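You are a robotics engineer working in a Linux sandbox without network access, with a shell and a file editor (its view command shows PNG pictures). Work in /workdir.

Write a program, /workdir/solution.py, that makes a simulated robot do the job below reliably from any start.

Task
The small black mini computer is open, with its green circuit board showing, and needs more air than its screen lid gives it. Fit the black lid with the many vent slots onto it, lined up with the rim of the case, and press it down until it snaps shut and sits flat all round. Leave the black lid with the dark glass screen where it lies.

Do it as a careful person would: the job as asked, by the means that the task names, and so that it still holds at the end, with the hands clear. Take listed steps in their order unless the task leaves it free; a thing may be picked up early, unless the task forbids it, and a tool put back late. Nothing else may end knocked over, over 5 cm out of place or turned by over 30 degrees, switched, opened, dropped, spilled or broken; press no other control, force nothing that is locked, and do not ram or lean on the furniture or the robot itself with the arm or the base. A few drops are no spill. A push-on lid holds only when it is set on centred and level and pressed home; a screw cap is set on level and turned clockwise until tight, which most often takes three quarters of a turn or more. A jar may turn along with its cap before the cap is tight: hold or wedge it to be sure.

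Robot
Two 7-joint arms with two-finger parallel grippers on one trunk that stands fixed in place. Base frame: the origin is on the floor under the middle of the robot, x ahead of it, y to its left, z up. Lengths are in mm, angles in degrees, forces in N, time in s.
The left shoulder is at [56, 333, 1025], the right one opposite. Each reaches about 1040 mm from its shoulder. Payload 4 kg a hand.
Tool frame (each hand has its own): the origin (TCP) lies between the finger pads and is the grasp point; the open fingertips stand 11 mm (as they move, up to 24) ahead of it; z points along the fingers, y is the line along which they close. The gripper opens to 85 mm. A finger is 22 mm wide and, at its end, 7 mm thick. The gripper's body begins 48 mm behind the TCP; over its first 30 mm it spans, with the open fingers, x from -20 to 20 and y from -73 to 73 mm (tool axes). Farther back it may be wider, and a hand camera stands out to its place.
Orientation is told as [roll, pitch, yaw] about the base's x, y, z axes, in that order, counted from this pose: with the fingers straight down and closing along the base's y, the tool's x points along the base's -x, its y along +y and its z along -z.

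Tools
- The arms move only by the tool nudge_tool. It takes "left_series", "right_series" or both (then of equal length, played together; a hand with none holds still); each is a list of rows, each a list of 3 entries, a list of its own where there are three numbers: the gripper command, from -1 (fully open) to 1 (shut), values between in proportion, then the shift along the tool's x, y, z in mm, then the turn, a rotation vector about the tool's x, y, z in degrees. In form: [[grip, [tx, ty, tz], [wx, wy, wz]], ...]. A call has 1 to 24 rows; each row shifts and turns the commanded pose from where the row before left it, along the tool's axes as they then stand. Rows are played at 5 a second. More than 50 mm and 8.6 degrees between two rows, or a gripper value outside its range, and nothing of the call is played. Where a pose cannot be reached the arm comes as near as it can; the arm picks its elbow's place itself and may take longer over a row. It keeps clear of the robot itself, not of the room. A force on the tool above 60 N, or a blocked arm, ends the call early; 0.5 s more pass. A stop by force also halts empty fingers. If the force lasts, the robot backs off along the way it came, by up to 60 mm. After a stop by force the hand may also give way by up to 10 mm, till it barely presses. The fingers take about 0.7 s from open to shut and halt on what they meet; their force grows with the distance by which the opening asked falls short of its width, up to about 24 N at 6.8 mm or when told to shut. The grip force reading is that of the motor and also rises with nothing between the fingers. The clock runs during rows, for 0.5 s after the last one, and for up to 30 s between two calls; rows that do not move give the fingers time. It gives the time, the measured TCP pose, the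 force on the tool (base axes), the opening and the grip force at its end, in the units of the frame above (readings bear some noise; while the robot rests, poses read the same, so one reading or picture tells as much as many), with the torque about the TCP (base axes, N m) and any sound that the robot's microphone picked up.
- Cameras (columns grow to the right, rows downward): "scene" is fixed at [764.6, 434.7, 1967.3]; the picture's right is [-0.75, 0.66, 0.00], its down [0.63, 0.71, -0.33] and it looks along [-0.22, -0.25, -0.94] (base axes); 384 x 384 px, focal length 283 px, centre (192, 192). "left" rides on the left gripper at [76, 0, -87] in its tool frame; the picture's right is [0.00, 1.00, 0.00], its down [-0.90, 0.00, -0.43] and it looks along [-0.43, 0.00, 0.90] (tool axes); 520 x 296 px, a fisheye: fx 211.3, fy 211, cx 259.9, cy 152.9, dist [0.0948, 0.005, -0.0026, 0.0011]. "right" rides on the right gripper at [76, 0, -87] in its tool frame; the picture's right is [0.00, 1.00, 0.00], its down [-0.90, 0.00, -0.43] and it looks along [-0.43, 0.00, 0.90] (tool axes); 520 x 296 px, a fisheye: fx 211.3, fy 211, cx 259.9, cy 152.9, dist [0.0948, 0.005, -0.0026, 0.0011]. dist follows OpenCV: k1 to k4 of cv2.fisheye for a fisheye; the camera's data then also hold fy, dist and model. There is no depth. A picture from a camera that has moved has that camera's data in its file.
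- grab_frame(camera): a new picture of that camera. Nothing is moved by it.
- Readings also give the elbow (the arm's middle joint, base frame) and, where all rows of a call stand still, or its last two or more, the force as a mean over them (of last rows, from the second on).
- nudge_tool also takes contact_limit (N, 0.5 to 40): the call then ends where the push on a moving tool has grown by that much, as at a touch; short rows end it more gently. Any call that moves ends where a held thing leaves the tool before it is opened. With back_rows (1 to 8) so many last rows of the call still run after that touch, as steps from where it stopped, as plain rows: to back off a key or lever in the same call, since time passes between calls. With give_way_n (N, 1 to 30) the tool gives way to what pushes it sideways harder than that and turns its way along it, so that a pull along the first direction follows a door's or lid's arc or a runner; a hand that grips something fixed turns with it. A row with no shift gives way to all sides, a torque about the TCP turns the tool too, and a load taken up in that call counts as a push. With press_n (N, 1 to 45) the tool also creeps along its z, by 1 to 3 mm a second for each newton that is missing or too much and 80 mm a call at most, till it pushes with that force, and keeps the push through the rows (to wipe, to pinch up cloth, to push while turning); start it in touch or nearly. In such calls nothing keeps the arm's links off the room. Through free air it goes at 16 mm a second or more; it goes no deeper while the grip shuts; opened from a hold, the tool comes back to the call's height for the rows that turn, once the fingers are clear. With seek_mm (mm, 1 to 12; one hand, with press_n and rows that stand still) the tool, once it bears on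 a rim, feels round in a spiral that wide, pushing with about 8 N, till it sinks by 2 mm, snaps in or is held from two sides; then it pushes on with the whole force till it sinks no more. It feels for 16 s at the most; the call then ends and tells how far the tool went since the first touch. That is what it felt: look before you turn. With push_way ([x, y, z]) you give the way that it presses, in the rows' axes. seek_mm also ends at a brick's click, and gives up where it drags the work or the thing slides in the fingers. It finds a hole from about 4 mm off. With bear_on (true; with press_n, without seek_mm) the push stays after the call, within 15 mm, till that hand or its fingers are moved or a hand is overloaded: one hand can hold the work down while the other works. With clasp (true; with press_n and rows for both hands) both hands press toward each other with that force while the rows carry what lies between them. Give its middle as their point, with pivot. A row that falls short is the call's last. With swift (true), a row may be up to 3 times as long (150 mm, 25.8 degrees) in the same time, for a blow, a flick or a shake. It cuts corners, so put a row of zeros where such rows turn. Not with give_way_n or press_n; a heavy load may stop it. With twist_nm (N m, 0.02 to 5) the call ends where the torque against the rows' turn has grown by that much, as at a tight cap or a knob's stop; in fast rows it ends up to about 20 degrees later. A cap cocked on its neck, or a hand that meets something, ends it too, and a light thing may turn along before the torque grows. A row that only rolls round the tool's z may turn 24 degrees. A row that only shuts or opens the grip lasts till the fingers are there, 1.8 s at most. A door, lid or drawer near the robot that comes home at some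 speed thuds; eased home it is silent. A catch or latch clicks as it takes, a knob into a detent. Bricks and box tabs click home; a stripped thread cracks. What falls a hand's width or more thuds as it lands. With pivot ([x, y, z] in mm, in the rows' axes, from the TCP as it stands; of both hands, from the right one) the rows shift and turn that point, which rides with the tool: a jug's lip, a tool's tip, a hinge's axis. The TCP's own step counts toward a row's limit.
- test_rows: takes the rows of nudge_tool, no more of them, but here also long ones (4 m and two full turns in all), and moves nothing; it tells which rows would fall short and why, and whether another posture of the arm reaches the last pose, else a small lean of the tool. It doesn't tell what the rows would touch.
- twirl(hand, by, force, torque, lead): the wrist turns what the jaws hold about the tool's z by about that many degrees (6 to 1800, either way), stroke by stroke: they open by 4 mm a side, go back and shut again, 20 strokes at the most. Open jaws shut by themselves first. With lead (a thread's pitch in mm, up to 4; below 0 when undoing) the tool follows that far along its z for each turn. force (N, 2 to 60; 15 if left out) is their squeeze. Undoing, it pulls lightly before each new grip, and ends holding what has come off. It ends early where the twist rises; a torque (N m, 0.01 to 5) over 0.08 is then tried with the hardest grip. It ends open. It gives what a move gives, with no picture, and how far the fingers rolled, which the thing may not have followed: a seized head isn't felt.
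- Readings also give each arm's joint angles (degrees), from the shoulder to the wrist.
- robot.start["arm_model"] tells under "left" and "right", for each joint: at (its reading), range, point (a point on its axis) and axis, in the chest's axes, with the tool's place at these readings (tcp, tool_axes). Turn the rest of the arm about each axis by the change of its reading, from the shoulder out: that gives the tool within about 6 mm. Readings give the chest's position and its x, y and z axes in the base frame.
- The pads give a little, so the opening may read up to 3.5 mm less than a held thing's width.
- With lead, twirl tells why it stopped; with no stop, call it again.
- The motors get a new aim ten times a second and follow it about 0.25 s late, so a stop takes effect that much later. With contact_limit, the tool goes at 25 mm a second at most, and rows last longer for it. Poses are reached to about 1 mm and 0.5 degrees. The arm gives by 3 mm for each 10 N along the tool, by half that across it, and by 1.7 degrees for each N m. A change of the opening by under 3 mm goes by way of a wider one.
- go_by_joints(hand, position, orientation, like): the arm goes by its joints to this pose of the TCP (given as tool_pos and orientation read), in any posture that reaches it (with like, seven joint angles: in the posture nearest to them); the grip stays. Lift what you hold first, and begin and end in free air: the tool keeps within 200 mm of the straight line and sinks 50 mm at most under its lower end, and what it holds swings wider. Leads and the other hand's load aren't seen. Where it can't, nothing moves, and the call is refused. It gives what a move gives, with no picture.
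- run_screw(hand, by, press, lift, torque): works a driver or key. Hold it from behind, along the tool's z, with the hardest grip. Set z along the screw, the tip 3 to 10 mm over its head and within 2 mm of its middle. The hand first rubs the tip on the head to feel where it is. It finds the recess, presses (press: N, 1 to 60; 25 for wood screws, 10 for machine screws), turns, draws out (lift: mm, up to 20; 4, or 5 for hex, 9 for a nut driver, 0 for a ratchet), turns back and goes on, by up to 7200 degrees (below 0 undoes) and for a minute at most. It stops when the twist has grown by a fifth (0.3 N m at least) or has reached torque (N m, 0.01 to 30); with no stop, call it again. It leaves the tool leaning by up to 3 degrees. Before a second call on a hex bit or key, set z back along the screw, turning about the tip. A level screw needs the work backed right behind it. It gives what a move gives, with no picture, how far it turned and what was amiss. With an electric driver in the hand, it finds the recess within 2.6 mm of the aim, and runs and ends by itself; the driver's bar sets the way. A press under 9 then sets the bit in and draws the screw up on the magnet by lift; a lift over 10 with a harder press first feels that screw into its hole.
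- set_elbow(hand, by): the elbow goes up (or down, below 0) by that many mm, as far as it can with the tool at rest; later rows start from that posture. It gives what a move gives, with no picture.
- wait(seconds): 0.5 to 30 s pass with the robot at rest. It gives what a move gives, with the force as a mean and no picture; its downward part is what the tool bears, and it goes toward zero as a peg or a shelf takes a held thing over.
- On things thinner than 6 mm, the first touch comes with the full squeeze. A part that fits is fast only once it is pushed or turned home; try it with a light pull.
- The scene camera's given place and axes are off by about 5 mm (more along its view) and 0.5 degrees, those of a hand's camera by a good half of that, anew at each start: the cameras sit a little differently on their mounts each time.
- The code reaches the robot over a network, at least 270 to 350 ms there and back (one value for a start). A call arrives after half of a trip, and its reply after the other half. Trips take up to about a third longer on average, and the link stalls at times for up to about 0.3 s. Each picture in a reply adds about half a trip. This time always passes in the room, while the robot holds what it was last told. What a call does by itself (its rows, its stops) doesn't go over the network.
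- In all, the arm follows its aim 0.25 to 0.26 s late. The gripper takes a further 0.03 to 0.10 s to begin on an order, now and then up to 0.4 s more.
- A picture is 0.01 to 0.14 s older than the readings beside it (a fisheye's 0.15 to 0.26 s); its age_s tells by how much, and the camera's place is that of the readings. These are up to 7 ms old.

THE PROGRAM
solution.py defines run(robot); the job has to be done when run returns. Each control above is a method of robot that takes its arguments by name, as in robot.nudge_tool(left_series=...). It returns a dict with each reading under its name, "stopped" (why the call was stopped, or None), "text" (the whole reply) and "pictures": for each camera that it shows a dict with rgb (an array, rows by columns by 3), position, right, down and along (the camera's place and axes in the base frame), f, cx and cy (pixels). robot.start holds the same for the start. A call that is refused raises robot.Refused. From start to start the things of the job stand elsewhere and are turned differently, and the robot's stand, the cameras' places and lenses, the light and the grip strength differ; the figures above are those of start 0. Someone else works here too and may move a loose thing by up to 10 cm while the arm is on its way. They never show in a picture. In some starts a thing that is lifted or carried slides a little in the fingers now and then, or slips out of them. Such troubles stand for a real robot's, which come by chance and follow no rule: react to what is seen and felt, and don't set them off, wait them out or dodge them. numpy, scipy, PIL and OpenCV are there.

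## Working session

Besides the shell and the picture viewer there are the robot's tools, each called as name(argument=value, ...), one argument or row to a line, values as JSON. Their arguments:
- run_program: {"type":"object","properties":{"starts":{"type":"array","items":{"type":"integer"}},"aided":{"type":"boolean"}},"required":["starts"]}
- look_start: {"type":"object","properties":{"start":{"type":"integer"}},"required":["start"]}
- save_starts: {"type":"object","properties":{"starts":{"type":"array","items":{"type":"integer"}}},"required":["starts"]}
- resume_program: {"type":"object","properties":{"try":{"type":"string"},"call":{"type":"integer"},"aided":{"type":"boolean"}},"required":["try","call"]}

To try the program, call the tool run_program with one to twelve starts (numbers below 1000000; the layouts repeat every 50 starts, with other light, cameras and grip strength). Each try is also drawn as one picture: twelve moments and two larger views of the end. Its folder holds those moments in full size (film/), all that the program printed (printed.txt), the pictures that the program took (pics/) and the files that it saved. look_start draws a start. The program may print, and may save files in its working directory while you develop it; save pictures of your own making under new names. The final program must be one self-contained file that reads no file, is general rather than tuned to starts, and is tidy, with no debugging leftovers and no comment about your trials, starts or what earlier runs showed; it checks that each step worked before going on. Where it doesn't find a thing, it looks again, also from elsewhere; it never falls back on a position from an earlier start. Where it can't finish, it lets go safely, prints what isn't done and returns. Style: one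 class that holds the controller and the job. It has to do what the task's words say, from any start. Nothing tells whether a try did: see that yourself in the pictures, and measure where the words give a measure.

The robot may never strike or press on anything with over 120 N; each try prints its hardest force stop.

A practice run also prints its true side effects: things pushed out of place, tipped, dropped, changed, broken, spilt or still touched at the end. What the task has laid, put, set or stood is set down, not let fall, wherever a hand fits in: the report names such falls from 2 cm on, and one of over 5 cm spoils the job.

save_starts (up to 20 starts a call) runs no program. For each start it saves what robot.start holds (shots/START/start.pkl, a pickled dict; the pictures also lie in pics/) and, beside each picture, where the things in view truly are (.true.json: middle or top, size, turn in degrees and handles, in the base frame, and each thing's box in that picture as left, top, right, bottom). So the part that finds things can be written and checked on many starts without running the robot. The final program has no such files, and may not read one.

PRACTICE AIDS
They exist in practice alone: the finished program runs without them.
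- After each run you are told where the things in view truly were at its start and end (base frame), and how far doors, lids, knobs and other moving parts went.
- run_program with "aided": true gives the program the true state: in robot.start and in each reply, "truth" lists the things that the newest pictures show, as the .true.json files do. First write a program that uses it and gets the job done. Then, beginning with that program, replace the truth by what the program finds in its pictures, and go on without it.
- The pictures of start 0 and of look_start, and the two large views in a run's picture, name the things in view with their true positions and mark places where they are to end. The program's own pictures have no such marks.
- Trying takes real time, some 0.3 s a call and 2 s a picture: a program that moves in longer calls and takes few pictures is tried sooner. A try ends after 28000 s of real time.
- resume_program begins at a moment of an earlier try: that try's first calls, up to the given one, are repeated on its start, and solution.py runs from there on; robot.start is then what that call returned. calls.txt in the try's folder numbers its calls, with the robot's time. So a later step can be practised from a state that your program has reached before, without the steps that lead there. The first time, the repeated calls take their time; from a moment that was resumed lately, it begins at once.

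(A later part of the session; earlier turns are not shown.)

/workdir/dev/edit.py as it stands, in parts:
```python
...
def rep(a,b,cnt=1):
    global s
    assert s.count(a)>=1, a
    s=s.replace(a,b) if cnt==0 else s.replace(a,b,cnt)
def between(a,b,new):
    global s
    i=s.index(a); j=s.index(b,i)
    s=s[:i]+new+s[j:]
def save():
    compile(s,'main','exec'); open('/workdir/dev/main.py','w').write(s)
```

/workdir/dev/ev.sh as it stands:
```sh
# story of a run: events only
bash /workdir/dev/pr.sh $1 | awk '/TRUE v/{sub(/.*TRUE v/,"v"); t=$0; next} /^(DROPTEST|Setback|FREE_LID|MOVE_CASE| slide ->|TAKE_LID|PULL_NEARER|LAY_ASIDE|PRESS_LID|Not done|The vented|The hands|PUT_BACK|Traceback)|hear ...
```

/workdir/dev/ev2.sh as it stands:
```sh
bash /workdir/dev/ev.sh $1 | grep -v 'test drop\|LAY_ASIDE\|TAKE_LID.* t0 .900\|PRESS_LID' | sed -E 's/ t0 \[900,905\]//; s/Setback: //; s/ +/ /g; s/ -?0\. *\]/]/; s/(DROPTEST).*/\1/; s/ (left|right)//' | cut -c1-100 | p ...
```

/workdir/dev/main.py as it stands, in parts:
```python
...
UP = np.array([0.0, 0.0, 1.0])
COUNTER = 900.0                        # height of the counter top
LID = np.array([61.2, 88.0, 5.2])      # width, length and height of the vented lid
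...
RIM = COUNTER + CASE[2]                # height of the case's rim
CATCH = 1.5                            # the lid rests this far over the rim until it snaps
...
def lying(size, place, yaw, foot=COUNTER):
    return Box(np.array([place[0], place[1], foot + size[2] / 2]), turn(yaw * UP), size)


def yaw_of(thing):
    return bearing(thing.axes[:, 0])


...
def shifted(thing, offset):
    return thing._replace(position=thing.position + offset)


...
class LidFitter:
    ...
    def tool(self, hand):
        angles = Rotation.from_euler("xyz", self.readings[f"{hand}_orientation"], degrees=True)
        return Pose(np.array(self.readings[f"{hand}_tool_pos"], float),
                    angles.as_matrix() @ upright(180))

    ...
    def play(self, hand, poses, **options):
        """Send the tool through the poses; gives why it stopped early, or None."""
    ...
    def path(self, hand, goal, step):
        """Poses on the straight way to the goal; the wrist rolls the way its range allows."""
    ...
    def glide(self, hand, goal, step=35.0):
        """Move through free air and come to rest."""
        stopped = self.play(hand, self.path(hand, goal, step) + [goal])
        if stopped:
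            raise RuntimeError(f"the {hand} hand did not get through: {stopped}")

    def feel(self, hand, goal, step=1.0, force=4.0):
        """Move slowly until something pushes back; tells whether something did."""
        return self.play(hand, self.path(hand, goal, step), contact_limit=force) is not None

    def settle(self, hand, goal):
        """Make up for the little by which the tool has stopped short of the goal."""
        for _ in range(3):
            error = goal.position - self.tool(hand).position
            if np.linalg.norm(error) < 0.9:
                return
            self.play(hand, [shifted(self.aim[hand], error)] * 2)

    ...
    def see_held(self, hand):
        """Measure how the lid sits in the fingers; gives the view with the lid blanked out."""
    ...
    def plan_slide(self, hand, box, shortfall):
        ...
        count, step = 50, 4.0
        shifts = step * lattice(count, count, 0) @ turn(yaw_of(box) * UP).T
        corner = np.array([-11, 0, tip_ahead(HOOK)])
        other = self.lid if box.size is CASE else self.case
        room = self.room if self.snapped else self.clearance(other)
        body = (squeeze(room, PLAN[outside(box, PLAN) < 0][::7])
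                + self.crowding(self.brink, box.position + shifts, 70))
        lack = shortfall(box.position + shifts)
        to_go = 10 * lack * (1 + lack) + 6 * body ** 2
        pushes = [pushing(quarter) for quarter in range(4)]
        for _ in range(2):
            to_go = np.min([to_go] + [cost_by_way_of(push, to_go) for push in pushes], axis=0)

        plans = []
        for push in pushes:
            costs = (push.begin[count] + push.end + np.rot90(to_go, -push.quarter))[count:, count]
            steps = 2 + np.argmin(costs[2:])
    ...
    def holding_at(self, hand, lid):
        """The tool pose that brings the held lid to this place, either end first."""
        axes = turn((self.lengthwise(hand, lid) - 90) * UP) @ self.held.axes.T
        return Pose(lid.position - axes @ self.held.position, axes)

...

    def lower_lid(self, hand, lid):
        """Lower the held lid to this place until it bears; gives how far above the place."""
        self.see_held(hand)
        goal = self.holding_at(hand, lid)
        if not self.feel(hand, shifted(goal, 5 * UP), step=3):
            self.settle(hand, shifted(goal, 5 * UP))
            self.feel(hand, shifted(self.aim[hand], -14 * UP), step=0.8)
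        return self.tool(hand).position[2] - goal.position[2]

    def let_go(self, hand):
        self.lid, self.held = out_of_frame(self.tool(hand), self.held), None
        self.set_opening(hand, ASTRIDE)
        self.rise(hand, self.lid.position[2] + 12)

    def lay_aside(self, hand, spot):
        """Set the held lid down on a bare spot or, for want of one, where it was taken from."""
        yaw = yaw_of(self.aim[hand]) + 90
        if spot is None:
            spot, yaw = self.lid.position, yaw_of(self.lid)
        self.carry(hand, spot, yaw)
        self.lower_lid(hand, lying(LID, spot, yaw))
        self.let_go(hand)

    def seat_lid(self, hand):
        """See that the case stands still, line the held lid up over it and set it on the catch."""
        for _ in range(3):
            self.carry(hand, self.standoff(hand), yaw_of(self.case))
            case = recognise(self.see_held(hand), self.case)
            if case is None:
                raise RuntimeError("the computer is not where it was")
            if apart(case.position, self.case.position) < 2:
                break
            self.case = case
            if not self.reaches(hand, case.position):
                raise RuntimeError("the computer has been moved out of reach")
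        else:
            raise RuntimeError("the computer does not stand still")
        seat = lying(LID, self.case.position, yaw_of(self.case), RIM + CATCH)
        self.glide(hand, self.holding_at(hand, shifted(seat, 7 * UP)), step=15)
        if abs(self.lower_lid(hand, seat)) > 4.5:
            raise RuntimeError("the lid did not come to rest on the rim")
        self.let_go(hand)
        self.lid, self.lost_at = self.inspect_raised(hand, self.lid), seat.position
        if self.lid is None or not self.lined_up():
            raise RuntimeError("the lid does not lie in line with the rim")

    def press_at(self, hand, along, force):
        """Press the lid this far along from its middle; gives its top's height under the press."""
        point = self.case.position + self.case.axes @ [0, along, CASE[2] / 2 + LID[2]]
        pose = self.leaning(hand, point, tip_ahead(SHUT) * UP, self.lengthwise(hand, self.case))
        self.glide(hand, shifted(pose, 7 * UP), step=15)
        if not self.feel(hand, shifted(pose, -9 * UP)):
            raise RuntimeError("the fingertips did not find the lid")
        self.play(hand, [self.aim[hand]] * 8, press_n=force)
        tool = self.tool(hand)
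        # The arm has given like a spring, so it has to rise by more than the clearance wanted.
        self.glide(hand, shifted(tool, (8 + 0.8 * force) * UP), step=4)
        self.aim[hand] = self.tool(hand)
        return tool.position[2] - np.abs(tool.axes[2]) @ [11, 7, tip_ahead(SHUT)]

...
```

```bash
cd /workdir; cut -c1-200 runs/015_start9/printed.txt | head -50; echo; cut -c1-200 runs/016_start6/printed.txt | head -30; ls runs/011_start9 runs/016_start6
```

```text
start [611.6, 102.5, 960.2] [0.0, 0.4, -0.3] None 
near [611.8, 102.5, 957.8] [-0.5, 0.4, -1.1] None 
step0 [611.8, 102.5, 956.9] [0.1, 0.4, -0.6] None 
step1 [611.8, 102.5, 957.0] [0.3, 0.5, 0.5] None 
step2 [611.9, 102.4, 955.9] [-0.3, 0.1, 0.1] None 
step3 [612.0, 102.4, 956.0] [0.3, 0.4, 0.1] None 
step4 [612.0, 102.4, 955.6] [1.2, 0.3, 1.1] None 
step5 [611.9, 102.4, 955.6] [0.6, 0.5, 2.3] None 
step6 [611.9, 102.4, 955.5] [0.1, -0.7, 2.4] None 
step7 [612.1, 102.6, 955.4] [-0.2, -0.5, 4.5] None 
step8 [612.1, 102.5, 955.4] [-0.2, 0.5, 4.2] None 
step9 [612.1, 102.5, 955.4] [-1.2, 0.2, 5.3] None 
step10 [612.1, 102.4, 955.4] [-1.2, 0.2, 5.0] None 
step11 [612.1, 102.4, 955.2] [-1.0, 0.1, 6.8] None 
step12 [612.1, 102.3, 955.2] [0.0, 0.9, 7.4] None 
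step13 [612.2, 102.3, 955.2] [-0.1, 1.1, 5.6] None 
step14 [612.2, 102.2, 955.2] [-1.1, 0.1, 7.1] None 
step15 [612.3, 102.2, 955.2] [-0.8, 1.2, 8.3] None 
step16 [612.2, 102.3, 955.1] [0.2, -0.4, 9.7] None 
step17 [612.2, 102.3, 955.1] [0.6, 0.6, 8.3] None 
step18 [612.4, 102.2, 955.0] [-1.9, 1.3, 10.4] None 
step19 [612.3, 102.2, 955.0] [-1.0, -0.3, 10.3] None 
step20 [612.4, 102.2, 955.0] [0.5, -0.2, 11.2] None 
step21 [612.4, 102.2, 955.0] [-0.1, -0.3, 11.0] None 
step22 [612.4, 102.2, 955.0] [0.1, 0.2, 11.2] None 
step23 [612.5, 102.2, 954.9] [-1.2, 0.7, 12.4] None 
step24 [612.3, 102.5, 954.2] [-1.4, 0.0, 13.0] snap 
gripper_force: 0.1
right_joint angles: [-15.1, -1.1, 3.7, 97.6, 0.3, 83.2, 18.8]
right_elbow: [47.4, -332.3, 1443.3]
left joints allow a turn about the tool's z of: [280.0, -110.0]
chest position: [-0.2, -0.0, 1024.8]
chest axes: [[1.0, 0.0, 0.0003], [0.0, 1.0, 0.0], [-0.0003, 0.0, 1.0]]
heard: snap
press22 [612.5, 102.4, 954.0] [-4.2, 1.1, 22.0] None 
press45 [613.0, 102.2, 953.5] [-9.1, 2.8, 44.7] None 

start [655.3, -7.7, 946.4] [-0.2, 0.2, 0.6] 74.9 snap 
tion: [0.0, 0.0, 1024.8]
chest axes: [[1.0, 0.0, 0.0], [0.0, 1.0, 0.0], [0.0, 0.0, 1.0]]
heard: snap
up [655.8, -6.8, 963.2] [0.2, -0.8, -0.1] 74.9 None 
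[{'name': 'vented lid', 'centre': [655.0, -8.0, 929.0], 'size': [61.0, 88.0, 5.0], 'yaw': -98.0, 'tilt': 0, 'foot_top_z': [927.0, 932.0]}]
shut [655.7, -6.7, 963.1] [0.3, 0.2, -0.8] 0.0 None 
near [656.3, -7.9, 957.5] [-0.7, 0.5, -0.2] 0.0 None 
step0 [656.4, -7.7, 955.7] [-0.3, -0.9, 0.0] 0.0 None 
step1 [656.3, -7.9, 955.5] [-0.8, -0.3, 2.7] 0.0 None 
step2 [656.3, -7.9, 955.5] [-0.4, 0.7, 5.5] 0.0 None 
step3 [656.4, -7.9, 955.4] [-1.9, 0.0, 6.2] 0.0 None 
step4 [656.3, -7.9, 955.4] [0.1, -0.5, 8.8] 0.0 None 
step5 [656.4, -7.8, 955.3] [-2.6, -1.0, 11.4] 0.0 None 
step6 [656.5, -7.8, 955.3] [-2.5, -1.0, 13.1] 0.0 None 
step7 [656.7, -7.6, 955.2] [-3.7, -3.5, 17.6] 0.0 None 
step8 [656.8, -7.6, 955.2] [-2.4, -1.7, 18.3] 0.0 None 
step9 [656.7, -7.7, 954.8] [-3.9, -1.7, 19.8] 0.0 None 
step10 [656.9, -7.5, 954.8] [-3.0, -2.1, 23.3] 0.0 None 
step11 [657.1, -7.4, 954.8] [-3.6, -1.7, 24.7] 0.0 None 
step12 [657.1, -7.4, 954.8] [-2.0, -2.1, 27.6] 0.0 None 
step13 [657.1, -7.3, 954.7] [-0.8, -1.3, 29.3] 0.0 None 
press45 [657.7, -7.0, 954.8] [-5.4, -3.6, 45.7] 0.0 None 
up [656.7, -7.9, 975.5] [1.1, 0.5, -0.1] 0.0 None 
open [656.6, -7.7, 975.4] [0.3, -0.4, -0.6] 84.7 None 
[{'name': 'vented lid', 'centre': [656.0, -7.0, 929.0], 'size': [61.0, 88.0, 5.0], 'yaw': -98.0, 'tilt': 0, 'foot_top_z': [927.0, 932.0]}]
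runs/011_start9:
calls.txt
film
film.png
fits.pkl
pics
printed.txt
solution.py

runs/016_start6:
calls.txt
film
film.png
pics
printed.txt
solution.py
```

```bash
cd /workdir; cat runs/015_start9/solution.py; cat > solution.py <<'E'
def run(robot):
    def show(n, L): print(n, L['left_tool_pos'], L['left_wrist_force'], L.get('heard'), (L['stopped'] or '')[:60])
    row = lambda z: [1, [0, 0, z], [0, 0, 0]]
    show('start', robot.start)
    show('fast feel', robot.nudge_tool(left_series=[row(3)] * 4, contact_limit=2))
    show('wait', robot.nudge_tool(left_series=[row(0)] * 2))
    show('press', robot.nudge_tool(left_series=[row(0)] * 8, press_n=22))
    print(' ' * 2000)
E
```

```text
import numpy as np
def run(robot):
    def show(tag, L):
        print(tag, L['left_tool_pos'], L['left_wrist_force'], L.get('heard'), (L['stopped'] or '')[:60])
    show('start', robot.start)
    still = [1, [0, 0, 0], [0, 0, 0]]
    show('near', robot.nudge_tool(left_series=[[1, [0, 0, 1], [0, 0, 0]]] * 3 + [still] * 2))
    for k in range(26):
        L = robot.nudge_tool(left_series=[[1, [0, 0, 0.5], [0, 0, 0]], still, still, still])
        show(f'step{k}', L)
        if L.get('heard'): print(L['text'][-300:]); break
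    for f in (22, 45):
        show(f'press{f}', robot.nudge_tool(left_series=[still] * 10, press_n=f))
```

resume_program(
  try="011_start9",
  call=88,
  aided=true,
)

```text
start 9: the program ran to its end; ended at 192 s after 3 calls; force stops 0; side effects: vent lid is still touched; picture: runs/017_start9/film.png
truly, at the start (base frame, mm): black mini computer middle [613.0, 103.0, 913.0], turned 154.0 degrees; perforated lid middle [705.0, 37.0, 907.0], turned 3.0 degrees; wide window lid middle [708.0, 46.0, 902.0], turned 179.0 degrees; ribbed camera lid middle [772.0, 38.0, 912.0], turned 2.0 degrees; blue computer board middle [780.0, 149.0, 909.0], turned -2.0 degrees; camera box middle [772.0, 38.0, 907.0], turned 2.0 degrees; vented lid middle [780.0, -250.0, 902.0], turned 0.0 degrees; green controller board middle [811.0, 51.0, 902.0], turned 2.0 degrees; antenna middle [822.0, 145.0, 902.0], turned -12.0 degrees
truly, at the end (base frame, mm): black mini computer middle [612.0, 103.0, 913.0], turned 154.0 degrees; vented lid middle [612.0, 103.0, 928.0], turned 154.0 degrees; perforated lid middle [705.0, 37.0, 907.0], turned 3.0 degrees; wide window lid middle [708.0, 46.0, 902.0], turned 179.0 degrees; ribbed camera lid middle [772.0, 38.0, 912.0], turned 2.0 degrees; camera box middle [772.0, 38.0, 907.0], turned 2.0 degrees; crumb middle [586.0, 276.0, 901.0], turned 20.0 degrees; blue computer board middle [780.0, 149.0, 909.0], turned -2.0 degrees; antenna lead middle [791.0, 105.0, 902.0]; green controller board middle [811.0, 51.0, 902.0], turned 2.0 degrees; antenna middle [822.0, 145.0, 902.0], turned -12.0 degrees; keyboard power switch middle [835.0, 73.0, 906.0], slid to -0.0 (shut 0.0, open 4.0); wireless dongle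 middle [840.0, 159.0, 904.0], turned 1.0 degrees; help key middle [843.0, 16.0, 913.0], slid to -0.0 (shut 0.0, open 1.0); ok key middle [852.0, 41.0, 913.0], slid to -0.0 (shut 0.0, open 1.0); desktop key middle [842.0, 5.0, 913.0], slid to -0.0 (shut 0.0, open 1.0)
truly, parts that move: keyboard power switch slides from 0 (shut) to 4 (open) mm: -0 at the start, -0 to -0 on the way, -0 at the end; help key slides from 0 (shut) to 1 (open) mm: -0 at the start, -0 to -0 on the way, -0 at the end; ok key slides from 0 (shut) to 1 (open) mm: -0 at the start, -0 to -0 on the way, -0 at the end; desktop key slides from 0 (shut) to 1 (open) mm: -0 at the start, -0 to -0 on the way, -0 at the end
start [611.6, 102.5, 960.2] [0.0, 0.4, -0.3] None 
fast feel [611.6, 102.7, 955.6] [-0.7, 0.4, -0.6] None stopped in row 3 (left hand): the force on the tool changed 
wait [611.7, 102.7, 955.7] [-0.2, 0.2, 1.4] None 
press [611.9, 102.6, 954.0] [-6.2, 2.4, 22.1] snap
```

```bash
cd /workdir; cat > solution.py <<'E'
def run(robot):
    def show(n, L): print(n, L['left_tool_pos'], L['left_wrist_force'], L.get('heard'), (L['stopped'] or '')[:30]); return L
    row = lambda z: [1, [0, 0, z], [0, 0, 0]]
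    show('start', robot.start)
    for lim in (4, 4, 5, 6, 7, 8, 9, 10, 11, 12):
        L = show(f'feel{lim}', robot.nudge_tool(left_series=[row(1)] * 16, contact_limit=lim))
        M = show('wait', robot.nudge_tool(left_series=[row(0)] * 2))
        if L.get('heard') or M.get('heard'): break
        robot.nudge_tool(left_series=[row(-2)] * 2)
    show('press', robot.nudge_tool(left_series=[row(0)] * 8, press_n=22))
    print(' ' * 1000)
E
```

```text
(no output)
```

resume_program(
  try="011_start9",
  call=88,
  aided=true,
)

```text
start 9: the program ran to its end; ended at 244 s after 31 calls; force stops 0; side effects: vent lid is still touched; picture: runs/018_start9/film.png
truly, at the start (base frame, mm): black mini computer middle [613.0, 103.0, 913.0], turned 154.0 degrees; perforated lid middle [705.0, 37.0, 907.0], turned 3.0 degrees; wide window lid middle [708.0, 46.0, 902.0], turned 179.0 degrees; ribbed camera lid middle [772.0, 38.0, 912.0], turned 2.0 degrees; blue computer board middle [780.0, 149.0, 909.0], turned -2.0 degrees; camera box middle [772.0, 38.0, 907.0], turned 2.0 degrees; vented lid middle [780.0, -250.0, 902.0], turned 0.0 degrees; green controller board middle [811.0, 51.0, 902.0], turned 2.0 degrees; antenna middle [822.0, 145.0, 902.0], turned -12.0 degrees
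truly, at the end (base frame, mm): black mini computer middle [612.0, 102.0, 913.0], turned 154.0 degrees; vented lid middle [613.0, 102.0, 929.0], turned 154.0 degrees; perforated lid middle [705.0, 37.0, 907.0], turned 3.0 degrees; wide window lid middle [708.0, 46.0, 902.0], turned 179.0 degrees; ribbed camera lid middle [772.0, 38.0, 912.0], turned 2.0 degrees; camera box middle [772.0, 38.0, 907.0], turned 2.0 degrees; crumb middle [586.0, 276.0, 901.0], turned 20.0 degrees; blue computer board middle [780.0, 149.0, 909.0], turned -2.0 degrees; antenna lead middle [791.0, 105.0, 902.0]; green controller board middle [811.0, 51.0, 902.0], turned 2.0 degrees; antenna middle [822.0, 145.0, 902.0], turned -12.0 degrees; keyboard power switch middle [835.0, 73.0, 906.0], slid to -0.0 (shut 0.0, open 4.0); wireless dongle middle [840.0, 159.0, 904.0], turned 1.0 degrees; help key middle [843.0, 16.0, 913.0], slid to -0.0 (shut 0.0, open 1.0); ok key middle [852.0, 41.0, 913.0], slid to -0.0 (shut 0.0, open 1.0); desktop key middle [842.0, 5.0, 913.0], slid to -0.0 (shut 0.0, open 1.0)
truly, parts that move: keyboard power switch slides from 0 (shut) to 4 (open) mm: -0 at the start, -0 to -0 on the way, -0 at the end; help key slides from 0 (shut) to 1 (open) mm: -0 at the start, -0 to -0 on the way, -0 at the end; ok key slides from 0 (shut) to 1 (open) mm: -0 at the start, -0 to -0 on the way, -0 at the end; desktop key slides from 0 (shut) to 1 (open) mm: -0 at the start, -0 to -0 on the way, -0 at the end
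start [611.6, 102.5, 960.2] [0.0, 0.4, -0.3] None 
feel4 [611.7, 102.6, 955.6] [-0.7, 0.4, -0.2] None stopped in row 10 (left hand):
wait [611.7, 102.6, 955.6] [-0.2, 0.2, 1.7] None 
feel4 [611.9, 102.6, 955.5] [0.1, 0.2, 0.8] None stopped in row 8 (left hand): 
wait [611.9, 102.6, 955.6] [-0.3, -0.6, 0.1] None 
feel5 [611.7, 102.9, 955.8] [-0.4, -0.5, 1.1] None stopped in row 9 (left hand): 
wait [611.7, 102.9, 955.8] [-0.1, 0.7, 0.9] None 
feel6 [611.9, 102.9, 955.5] [0.5, 0.3, 1.6] None stopped in row 9 (left hand): 
wait [611.9, 102.9, 955.5] [0.4, 0.0, 0.9] None 
feel7 [611.9, 103.1, 955.5] [-0.3, -0.5, 1.0] None stopped in row 11 (left hand):
wait [612.0, 103.1, 955.5] [0.2, -0.9, 0.9] None 
feel8 [612.0, 103.2, 955.7] [-0.7, -0.5, 1.7] None stopped in row 11 (left hand):
wait [612.0, 103.2, 955.7] [-0.8, -0.9, -0.1] None 
feel9 [611.8, 102.7, 955.6] [-0.4, 0.0, 0.8] None stopped in row 12 (left hand):
wait [611.8, 102.7, 955.6] [-0.9, 0.3, 0.4] None 
feel10 [611.7, 102.7, 955.7] [-1.0, -0.5, 0.7] None stopped in row 12 (left hand):
wait [611.7, 102.7, 955.7] [0.0, -0.2, 0.5] None 
feel11 [611.9, 102.6, 955.6] [0.0, -1.1, 1.5] None stopped in row 13 (left hand):
wait [612.0, 102.6, 955.6] [-0.4, 0.8, 1.7] None 
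feel12 [611.9, 102.6, 955.6] [0.3, 0.7, 1.8] None stopped in row 14 (left hand):
wait [612.0, 102.6, 955.6] [-0.8, -0.8, 0.7] None 
press [612.5, 103.1, 954.9] [-6.1, 2.9, 22.2] None
```

```bash
cd /workdir; tail -36 runs/018_start9/calls.txt | cut -c1-260
```

```text
84 176.0 s nudge_tool
85 177.4 s nudge_tool
86 177.8 s grab_frame
87 184.6 s nudge_tool
88 186.4 s nudge_tool
89 189.2 s nudge_tool
90 190.4 s nudge_tool
91 191.6 s nudge_tool
92 194.1 s nudge_tool
93 195.3 s nudge_tool
94 196.5 s nudge_tool
95 199.1 s nudge_tool
96 200.4 s nudge_tool
97 201.6 s nudge_tool
98 204.3 s nudge_tool
99 205.5 s nudge_tool
100 206.7 s nudge_tool
101 209.7 s nudge_tool
102 210.9 s nudge_tool
103 212.1 s nudge_tool
104 215.2 s nudge_tool
105 216.4 s nudge_tool
106 217.6 s nudge_tool
107 220.8 s nudge_tool
108 222.1 s nudge_tool
109 223.3 s nudge_tool
110 226.6 s nudge_tool
111 227.8 s nudge_tool
112 229.0 s nudge_tool
113 232.4 s nudge_tool
114 233.7 s nudge_tool
115 234.9 s nudge_tool
116 238.7 s nudge_tool
117 239.9 s nudge_tool
118 241.1 s nudge_tool
119 243.5 s nudge_tool
```

```bash
cd /workdir; cat > solution.py <<'E'
def run(robot):
    def show(n, L): print(n, L['left_tool_pos'], L['left_wrist_force'][2], L.get('heard') or '', end=' | '); return L
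    row = lambda z: [1, [0, 0, z], [0, 0, 0]]
    for lim in (4, 4, 5, 6, 7, 8, 9, 10, 11, 12):
        show(f'feel{lim}', robot.nudge_tool(left_series=[row(1)] * 16, contact_limit=lim))
        show('wait', robot.nudge_tool(left_series=[row(0)] * 2))
        show('up', robot.nudge_tool(left_series=[row(-2)] * 2)); print()
    show('press', robot.nudge_tool(left_series=[row(0)] * 8, press_n=22))
    show('up', robot.nudge_tool(left_series=[row(-3)] * 5))
    print(' ' * 1000)
E
```

```text
(no output)
```

resume_program(
  try="011_start9",
  call=88,
  aided=true,
)

```text
start 9: the program ran to its end; ended at 246 s after 32 calls; force stops 0; side effects: vent lid is still touched; picture: runs/019_start9/film.png
truly, at the start (base frame, mm): black mini computer middle [613.0, 103.0, 913.0], turned 154.0 degrees; perforated lid middle [705.0, 37.0, 907.0], turned 3.0 degrees; wide window lid middle [708.0, 46.0, 902.0], turned 179.0 degrees; ribbed camera lid middle [772.0, 38.0, 912.0], turned 2.0 degrees; blue computer board middle [780.0, 149.0, 909.0], turned -2.0 degrees; camera box middle [772.0, 38.0, 907.0], turned 2.0 degrees; vented lid middle [780.0, -250.0, 902.0], turned 0.0 degrees; green controller board middle [811.0, 51.0, 902.0], turned 2.0 degrees; antenna middle [822.0, 145.0, 902.0], turned -12.0 degrees
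truly, at the end (base frame, mm): black mini computer middle [612.0, 102.0, 913.0], turned 154.0 degrees; vented lid middle [613.0, 102.0, 929.0], turned 154.0 degrees; perforated lid middle [705.0, 37.0, 907.0], turned 3.0 degrees; wide window lid middle [708.0, 46.0, 902.0], turned 179.0 degrees; ribbed camera lid middle [772.0, 38.0, 912.0], turned 2.0 degrees; camera box middle [772.0, 38.0, 907.0], turned 2.0 degrees; blue computer board middle [780.0, 149.0, 909.0], turned -2.0 degrees; crumb middle [586.0, 276.0, 901.0], turned 20.0 degrees; antenna lead middle [791.0, 105.0, 902.0]; green controller board middle [811.0, 51.0, 902.0], turned 2.0 degrees; antenna middle [822.0, 145.0, 902.0], turned -12.0 degrees; keyboard power switch middle [835.0, 73.0, 906.0], slid to -0.0 (shut 0.0, open 4.0); wireless dongle middle [840.0, 159.0, 904.0], turned 1.0 degrees; help key middle [843.0, 16.0, 913.0], slid to -0.0 (shut 0.0, open 1.0); ok key middle [852.0, 41.0, 913.0], slid to -0.0 (shut 0.0, open 1.0); desktop key middle [842.0, 5.0, 913.0], slid to -0.0 (shut 0.0, open 1.0)
truly, parts that move: keyboard power switch slides from 0 (shut) to 4 (open) mm: -0 at the start, -0 to -0 on the way, -0 at the end; help key slides from 0 (shut) to 1 (open) mm: -0 at the start, -0 to -0 on the way, -0 at the end; ok key slides from 0 (shut) to 1 (open) mm: -0 at the start, -0 to -0 on the way, -0 at the end; desktop key slides from 0 (shut) to 1 (open) mm: -0 at the start, -0 to -0 on the way, -0 at the end
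feel4 [611.7, 102.6, 955.6] -0.2  | wait [611.7, 102.6, 955.6] 1.7  | up [611.8, 102.7, 959.2] -1.0 snap | 
feel4 [611.9, 102.6, 955.5] 0.8  | wait [611.9, 102.6, 955.6] 0.1  | up [611.8, 102.9, 959.7] -0.6  | 
feel5 [611.7, 102.9, 955.8] 1.1  | wait [611.7, 102.9, 955.8] 0.9  | up [611.6, 103.1, 959.9] -0.5  | 
feel6 [611.9, 102.9, 955.5] 1.6  | wait [611.9, 102.9, 955.5] 0.9  | up [612.0, 102.8, 959.4] 1.0  | 
feel7 [611.9, 103.1, 955.5] 1.0  | wait [612.0, 103.1, 955.5] 0.9  | up [612.0, 103.2, 959.5] 0.4  | 
feel8 [612.0, 103.2, 955.7] 1.7  | wait [612.0, 103.2, 955.7] -0.1  | up [611.9, 103.2, 959.6] 0.6  | 
feel9 [611.8, 102.7, 955.6] 0.8  | wait [611.8, 102.7, 955.6] 0.4  | up [611.7, 102.7, 959.2] -0.3  | 
feel10 [611.7, 102.7, 955.7] 0.7  | wait [611.7, 102.7, 955.7] 0.5  | up [612.4, 102.5, 959.4] 0.1  | 
feel11 [611.9, 102.6, 955.6] 1.5  | wait [612.0, 102.6, 955.6] 1.7  | up [612.1, 102.6, 959.4] 0.9  | 
feel12 [611.9, 102.6, 955.6] 1.8  | wait [612.0, 102.6, 955.6] 0.7  | up [612.1, 102.9, 959.1] -0.4  | 
press [612.5, 103.1, 954.9] 22.2  | up [612.8, 102.9, 955.4] 2.8  |
```

```bash
cd /workdir; cat > solution.py <<'E'
def run(robot):
    def show(n, L): print(n, L['left_tool_pos'], L['left_wrist_force'][2], L['left_finger_gap'], L.get('heard') or '', end=' | '); return L
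    row = lambda z, g=1: [g, [0, 0, z], [0, 0, 0]]
    for lim in (1.5, 2, 3, 4):
        show(f'feel{lim}', robot.nudge_tool(left_series=[row(0.5)] * 24, contact_limit=lim))
        show('wait', robot.nudge_tool(left_series=[row(0)] * 2))
        L = show('up', robot.nudge_tool(left_series=[row(-2)] * 2)); print()
        if L.get('heard'): break
    # pull test
    L = show('open', robot.nudge_tool(left_series=[row(0, -0.74)] * 4))
    dz = L['left_tool_pos'][2] - 945.6
    show('down', robot.nudge_tool(left_series=[row(dz / 8, -0.74)] * 8 + [row(0, -0.74)]))
    show('shut', robot.nudge_tool(left_series=[row(0, -0.15)] * 4))
    show('lift', robot.nudge_tool(left_series=[row(-1.5, -0.15)] * 8 + [row(0, -0.15)] * 3))
    L = robot.grab_frame(camera='left')
    print([(t['name'], t['centre'], t['foot_top_z']) for t in L['truth'] if t['name'] in ('vented lid', 'black mini computer')])
    print(' ' * 1000)
E
```

```text
(no output)
```

resume_program(
  try="011_start9",
  call=88,
  aided=true,
)

```text
start 9: the program ran to its end; ended at 208 s after 11 calls; force stops 0; side effects: vent lid is still touched; picture: runs/020_start9/film.png
truly, at the start (base frame, mm): black mini computer middle [613.0, 103.0, 913.0], turned 154.0 degrees; perforated lid middle [705.0, 37.0, 907.0], turned 3.0 degrees; wide window lid middle [708.0, 46.0, 902.0], turned 179.0 degrees; ribbed camera lid middle [772.0, 38.0, 912.0], turned 2.0 degrees; blue computer board middle [780.0, 149.0, 909.0], turned -2.0 degrees; camera box middle [772.0, 38.0, 907.0], turned 2.0 degrees; vented lid middle [780.0, -250.0, 902.0], turned 0.0 degrees; green controller board middle [811.0, 51.0, 902.0], turned 2.0 degrees; antenna middle [822.0, 145.0, 902.0], turned -12.0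 degrees
truly, at the end (base frame, mm): black mini computer middle [612.0, 102.0, 925.0], turned 154.0 degrees; vented lid middle [612.0, 102.0, 941.0], turned 154.0 degrees; perforated lid middle [705.0, 37.0, 907.0], turned 3.0 degrees; wide window lid middle [708.0, 46.0, 902.0], turned 179.0 degrees; ribbed camera lid middle [772.0, 38.0, 912.0], turned 2.0 degrees; camera box middle [772.0, 38.0, 907.0], turned 2.0 degrees; crumb middle [586.0, 276.0, 901.0], turned 20.0 degrees; blue computer board middle [780.0, 149.0, 909.0], turned -2.0 degrees; antenna lead middle [791.0, 105.0, 902.0]; green controller board middle [811.0, 51.0, 902.0], turned 2.0 degrees; antenna middle [822.0, 145.0, 902.0], turned -12.0 degrees; keyboard power switch middle [835.0, 73.0, 906.0], slid to -0.0 (shut 0.0, open 4.0); wireless dongle middle [840.0, 159.0, 904.0], turned 1.0 degrees; help key middle [843.0, 16.0, 913.0], slid to -0.0 (shut 0.0, open 1.0); ok key middle [852.0, 41.0, 913.0], slid to -0.0 (shut 0.0, open 1.0); desktop key middle [842.0, 5.0, 913.0], slid to -0.0 (shut 0.0, open 1.0)
truly, parts that move: keyboard power switch slides from 0 (shut) to 4 (open) mm: -0 at the start, -0 to -0 on the way, -0 at the end; help key slides from 0 (shut) to 1 (open) mm: -0 at the start, -0 to -0 on the way, -0 at the end; ok key slides from 0 (shut) to 1 (open) mm: -0 at the start, -0 to -0 on the way, -0 at the end; desktop key slides from 0 (shut) to 1 (open) mm: -0 at the start, -0 to -0 on the way, -0 at the end
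feel1.5 [611.8, 102.7, 955.7] -0.7 0.0  | wait [611.9, 102.8, 955.7] 1.4 0.0  | up [612.0, 102.7, 959.7] -1.0 0.0  | 
feel2 [611.8, 102.4, 955.6] 0.5 0.0  | wait [611.8, 102.4, 955.6] -0.1 0.0  | up [611.8, 102.8, 959.9] -0.6 0.0 snap | 
open [611.8, 103.0, 959.4] 0.8 74.0  | down [612.2, 103.2, 945.1] -0.1 74.0  | shut [612.2, 103.1, 945.6] 1.6 60.8  | lift [612.3, 102.8, 957.5] -1.3 60.8  | [('black mini computer', [612.0, 102.0, 925.0], [912.0, 937.0]), ('vented lid', [612.0, 102.0, 941.0], [939.0, 944.0])]
```

```bash
cd /workdir; cat > solution.py <<'E'
def run(robot):
    def show(n, L): print(n, L['left_tool_pos'], L['left_wrist_force'][2], L['left_finger_gap'], L.get('heard') or '', L['stopped'], end=' | '); return L
    row = lambda z, g=1: [g, [0, 0, z], [0, 0, 0]]
    L = show('press', robot.nudge_tool(left_series=[row(0)] * 10, press_n=22))
    print(L['text'][:300])
    show('up', robot.nudge_tool(left_series=[row(-3)] * 9))
    print(' ' * 1000)
E
```

```text
(no output)
```

resume_program(
  try="011_start9",
  call=88,
  aided=true,
)

```text
start 9: the program ran to its end; ended at 192 s after 2 calls; force stops 0; side effects: none; picture: runs/021_start9/film.png
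truly, at the start (base frame, mm): black mini computer middle [613.0, 103.0, 913.0], turned 154.0 degrees; perforated lid middle [705.0, 37.0, 907.0], turned 3.0 degrees; wide window lid middle [708.0, 46.0, 902.0], turned 179.0 degrees; ribbed camera lid middle [772.0, 38.0, 912.0], turned 2.0 degrees; blue computer board middle [780.0, 149.0, 909.0], turned -2.0 degrees; camera box middle [772.0, 38.0, 907.0], turned 2.0 degrees; vented lid middle [780.0, -250.0, 902.0], turned 0.0 degrees; green controller board middle [811.0, 51.0, 902.0], turned 2.0 degrees; antenna middle [822.0, 145.0, 902.0], turned -12.0 degrees
truly, at the end (base frame, mm): black mini computer middle [612.0, 103.0, 913.0], turned 154.0 degrees; vented lid middle [612.0, 103.0, 928.0], turned 154.0 degrees; perforated lid middle [705.0, 37.0, 907.0], turned 3.0 degrees; wide window lid middle [708.0, 46.0, 902.0], turned 179.0 degrees; ribbed camera lid middle [772.0, 38.0, 912.0], turned 2.0 degrees; camera box middle [772.0, 38.0, 907.0], turned 2.0 degrees; blue computer board middle [780.0, 149.0, 909.0], turned -2.0 degrees; crumb middle [586.0, 276.0, 901.0], turned 20.0 degrees; antenna lead middle [791.0, 105.0, 902.0]; green controller board middle [811.0, 51.0, 902.0], turned 2.0 degrees; antenna middle [822.0, 145.0, 902.0], turned -12.0 degrees; keyboard power switch middle [835.0, 73.0, 906.0], slid to -0.0 (shut 0.0, open 4.0); wireless dongle middle [840.0, 159.0, 904.0], turned 1.0 degrees; help key middle [843.0, 16.0, 913.0], slid to -0.0 (shut 0.0, open 1.0); ok key middle [852.0, 41.0, 913.0], slid to -0.0 (shut 0.0, open 1.0); desktop key middle [842.0, 5.0, 913.0], slid to -0.0 (shut 0.0, open 1.0)
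truly, parts that move: keyboard power switch slides from 0 (shut) to 4 (open) mm: -0 at the start, -0 to -0 on the way, -0 at the end; help key slides from 0 (shut) to 1 (open) mm: -0 at the start, -0 to -0 on the way, -0 at the end; ok key slides from 0 (shut) to 1 (open) mm: -0 at the start, -0 to -0 on the way, -0 at the end; desktop key slides from 0 (shut) to 1 (open) mm: -0 at the start, -0 to -0 on the way, -0 at the end
press [611.9, 102.7, 953.9] 22.4 0.0 snap None | clock: 189.2
left_tool_pos: [611.9, 102.7, 953.9]
left_orientation: [0.5, -0.2, -116.0]
left_wrist_force: [-6.4, 2.0, 22.4]
left_mean force: [-4.88, 1.66, 16.75]
left_wrist_torque: [0.08, 0.14, 0.01]
left_finger_gap: 0.0
left_gripper_force: 14.3
left_joint angles: [35.2, 44.7, 29.1, 60.2, -20.7, 79.
up [612.0, 102.4, 966.2] -0.5 0.0  None |
```

```bash
cd /workdir; cat dev/plansim.py; cat dev/edit.py; bash dev/ev2.sh runs/014_start2 | tail -12
```

```text
"""offline: ideal pushes from random fallen (flat) states, and nominal pulls"""
import sys,time; sys.path.insert(0,'/workdir/dev')
from showfit import *
import json, glob
np.set_printoptions(precision=0,suppress=True)
class R: pass
rng=np.random.default_rng(int(sys.argv[1])); ims=[]
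for run in sys.argv[2:]:
    n=int(run.split('start')[1])%50; r=R(); r.start=pickle.load(open(f'/workdir/shots/{n}/start.pkl','rb'))
    p=sorted(glob.glob(run+'/pics/*_scene.png'))[1]
    pic=json.load(open(p[:-3]+'json')); pic['rgb']=cv2.imread(p)[...,::-1]
    sc=view_of(pic); f=LidFitter(r); f.case=candidates(sc,CASE)[0]; f.lid=candidates(sc,LID)[0]
    f.room,f.brink=chart(sc,[f.case,f.lid])
    h=f.nearest_hand(f.case); pulls=[]
    while not f.reaches(h,f.case.position) and len(pulls)<4:
        push=f.plan_slide(h,f.case,lambda p:f.beyond_reach(h,p))[2]; pulls.append(push[:2]); f.case=shifted(f.case,push)
    print(n,'case pulls',pulls)
    for k in range(4):
        d=heading(rng.uniform(0,360)); f.lid=lying(LID,f.case.position+60*d,yaw_of(f.case)+rng.choice([0,rng.uniform(-30,30)]))
        while outside(f.case,PLAN[outside(f.lid,PLAN)<0]).min()<1: f.lid=shifted(f.lid,d*2)
        im=np.repeat(((f.room>0)*155+(f.brink>0)*100).astype(np.uint8)[...,None],3,2)
        im[outside(f.case,PLAN)<0]=(0,120,0); first=f.lid; out=[]; t=time.time()
        for _ in range(6):
            h=f.nearest_hand(f.lid)
            if f.graspable(h): break
            hook,away,push=f.plan_slide(h,f.lid,lambda p:f.beyond_reach(h,p)+f.hemmed_in(p,16))
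            tip=hook.position+hook.axes[:,2]*tip_ahead(HOOK)+6*away
            im[outside(Box(tip,turn(yaw_of(hook)*UP),np.array([22,40,1])),PLAN)<0]=(0,50*len(out),255)
            f.lid=shifted(f.lid,push); out.append(round(np.linalg.norm(push)))
            im[np.abs(outside(f.lid,PLAN))<1]=(255,150,150)
        im[np.abs(outside(first,PLAN))<1.5]=(255,0,0); im[np.abs(outside(f.lid,PLAN))<1.5]=(255,0,255)
        print('  ',len(ims),out,round((time.time()-t)/max(len(out),1),1))
        i,j=((f.case.position[:2]-PLAN[0,0])/2).astype(int); im=np.pad(im,((90,90),(90,90),(0,0)))
        ims.append(np.pad(im[i:i+180,j:j+180][::-1,::-1],((1,1),(1,1),(0,0))))
while len(ims)%8: ims.append(ims[0]*0)
cv2.imwrite('/tmp/m.png',np.vstack([np.hstack(ims[i:i+8]) for i in range(0,len(ims),8)]))
s=open('/workdir/dev/main.py').read()
def rep(a,b,cnt=1):
    global s
    assert s.count(a)>=1, a
    s=s.replace(a,b) if cnt==0 else s.replace(a,b,cnt)
def between(a,b,new):
    global s
    i=s.index(a); j=s.index(b,i)
    s=s[:i]+new+s[j:]
def save():
    compile(s,'main','exec'); open('/workdir/dev/main.py','w').write(s)
33: FREE_LID |v [830,-200,902] 0|51: slide -> [-104. 0.4]|136: DROPTEST|186: TAKE_LID |v [673,103,928] 71 t4 [922,934]|198: DROPTEST|230: FREE_LID |v [657,46,915] 76 t26 [900,931]|260: slide -> [ -8.7 -34.9]|289: FREE_LI
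D |v [652,36,902] 73|306: slide -> [ 7.7 -2.3]|331: FREE_LID |v [661,33,902] 73|348: slide -> [ 7.7 -2.3]|372: FREE_LID |v [668,30,902] 73|389: slide -> [-7.7 2.3]|414: FREE_LID |v [661,33,902] 73|431: slide -> [ 7.7 -2.
3]|455: FREE_LID |v [670,30,902] 73|472: slide -> [-7.7 2.3]|496: FREE_LID |v [663,32,902] 73|513: slide -> [ 7.7 -2.3]|537: FREE_LID |v [671,30,902] 73|554: slide -> [-7.7 2.3]|578: FREE_LID |v [663,33,902] 73|595: slid
e -> [ 7.7 -2.3]|619: FREE_LID |v [671,30,902] 73|636: slide -> [-7.7 2.3]|660: FREE_LID |v [663,33,902] 73|677: slide -> [ 7.7 -2.3]|701: FREE_LID |v [672,31,902] 73|718: slide -> [-7.7 2.3]|742: FREE_LID |v [663,33,902
] 73|759: slide -> [ 7.7 -2.3]|783: FREE_LID |v [671,31,902] 73|800: slide -> [-7.7 2.3]|824: FREE_LID |v [662,33,902] 73|841: slide -> [-7.7 2.3]|866: FREE_LID |v [654,36,902] 74|883: slide -> [-7.7 2.3]|908: FREE_LID |
v [647,38,902] 74|925: slide -> [-19.2 5.6]|950: FREE_LID |v [628,44,902] 74|967: slide -> [ 7.7 -2.3]|992: FREE_LID |v [635,41,902] 73|1009: slide -> [-7.7 2.3]|1033: FREE_LID |v [628,44,902] 73|1050: slide -> [ 7.7 -2.
3]|1075: FREE_LID |v [635,41,902] 73|1092: slide -> [-7.7 2.3]|1117: FREE_LID |v [628,44,902] 73|1134: slide -> [ 7.7 -2.3]|1156: Not done: the vented lid is not snapped onto the computer. |v [636,42,902] 73
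```

```bash
cd /workdir/dev; cat > /tmp/e.py <<'E'
import sys; sys.path.insert(0,'/workdir/dev')
from edit import *
rep("to_go = 10 * lack * (1 + lack) + 6 * body ** 2", "to_go = 10 * lack * (1 + lack) + 4000 * (lack > 5) + 6 * body ** 2")
between("    def lower_lid(", "    def let_go(", '''    def lower_lid(self, hand, lid):
        """Lower the held lid to this place or until it bears; gives by how much it falls short."""
        self.see_held(hand)
        goal = self.holding_at(hand, lid)
        if not self.feel(hand, shifted(goal, 8 * UP), step=3):
            self.settle(hand, shifted(goal, 8 * UP))
            self.feel(hand, shifted(self.aim[hand], -8 * UP), step=0.8)
        return self.tool(hand).position[2] - goal.position[2]

''')
rep("self.lower_lid(hand, lying(LID, spot, yaw))", "self.lower_lid(hand, lying(LID, spot, yaw, COUNTER - 4))")
rep('''        seat = lying(LID, self.case.position, yaw_of(self.case), RIM + CATCH)
        self.glide(hand, self.holding_at(hand, shifted(seat, 7 * UP)), step=15)
        if abs(self.lower_lid(hand, seat)) > 4.5:
            raise RuntimeError("the lid did not come to rest on the rim")
''','''        # A light push would catch the lid short of home, so it is let go before it bears.
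        seat = lying(LID, self.case.position, yaw_of(self.case), RIM + CATCH + 1)
        self.glide(hand, self.holding_at(hand, shifted(seat, 8 * UP)), step=15)
        if self.lower_lid(hand, seat) > 3.5:
            raise RuntimeError("the lid did not come down to the rim")
''')
rep('''        self.glide(hand, shifted(pose, 7 * UP), step=15)
        if not self.feel(hand, shifted(pose, -9 * UP)):
            raise RuntimeError("the fingertips did not find the lid")
        self.play(hand, [self.aim[hand]] * 8, press_n=force)
''','''        self.glide(hand, shifted(pose, 9 * UP), step=10)
        self.play(hand, [self.aim[hand]] * 12, press_n=force)
''')
save()
E
python3 /tmp/e.py; cd ..; python3 dev/plansim.py 1 runs/010_start{1,10,19,2,3,5,6,9} | paste -sd' ' | fold -w 200; grep -h -A3 "^PRESS_AT" runs/01[134]*/printed.txt | grep -v "contact_limit\|press_n\|PRESS\|--" | awk '{print $7}' | tr -d ']' | sort -n | paste -sd' '
```

```text
1 case pulls [array([-38., -22.])]    0 [60] 0.3    1 [32, 196, 20] 0.3    2 [] 0.0    3 [84] 0.3 10 case pulls [array([-11.,  -4.])]    4 [56] 0.3    5 [76] 0.3    6 [48] 0.3    7 [132] 0.3 19 case p
ulls []    8 [84] 0.3    9 [68] 0.3    10 [92] 0.3    11 [96] 0.3 2 case pulls []    12 [] 0.0    13 [96] 0.4    14 [8, 108, 12] 0.3    15 [] 0.0 3 case pulls [array([-21.,  12.])]    16 [84] 0.3    1
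7 [56] 0.3    18 [] 0.0    19 [120] 0.3 5 case pulls []    20 [] 0.0    21 [56] 0.3    22 [] 0.0    23 [88] 0.3 6 case pulls []    24 [] 0.0    25 [36] 0.3    26 [32] 0.3    27 [28] 0.3 9 case pulls [
]    28 [] 0.0    29 [72] 0.3    30 [24] 0.3    31 [8, 40] 0.3
957.5 959.6 959.7 959.8 960.0 960.1 960.2 960.4 960.4 960.5 960.5 960.5 960.6 960.6 960.7 960.9 961.2 961.3 961.3 961.4 961.4 961.4 961.5 961.5 961.5 961.7 961.7 961.8 961.8 962.1 962.2 962.3 962.4 962.5 962.9 963.0
```

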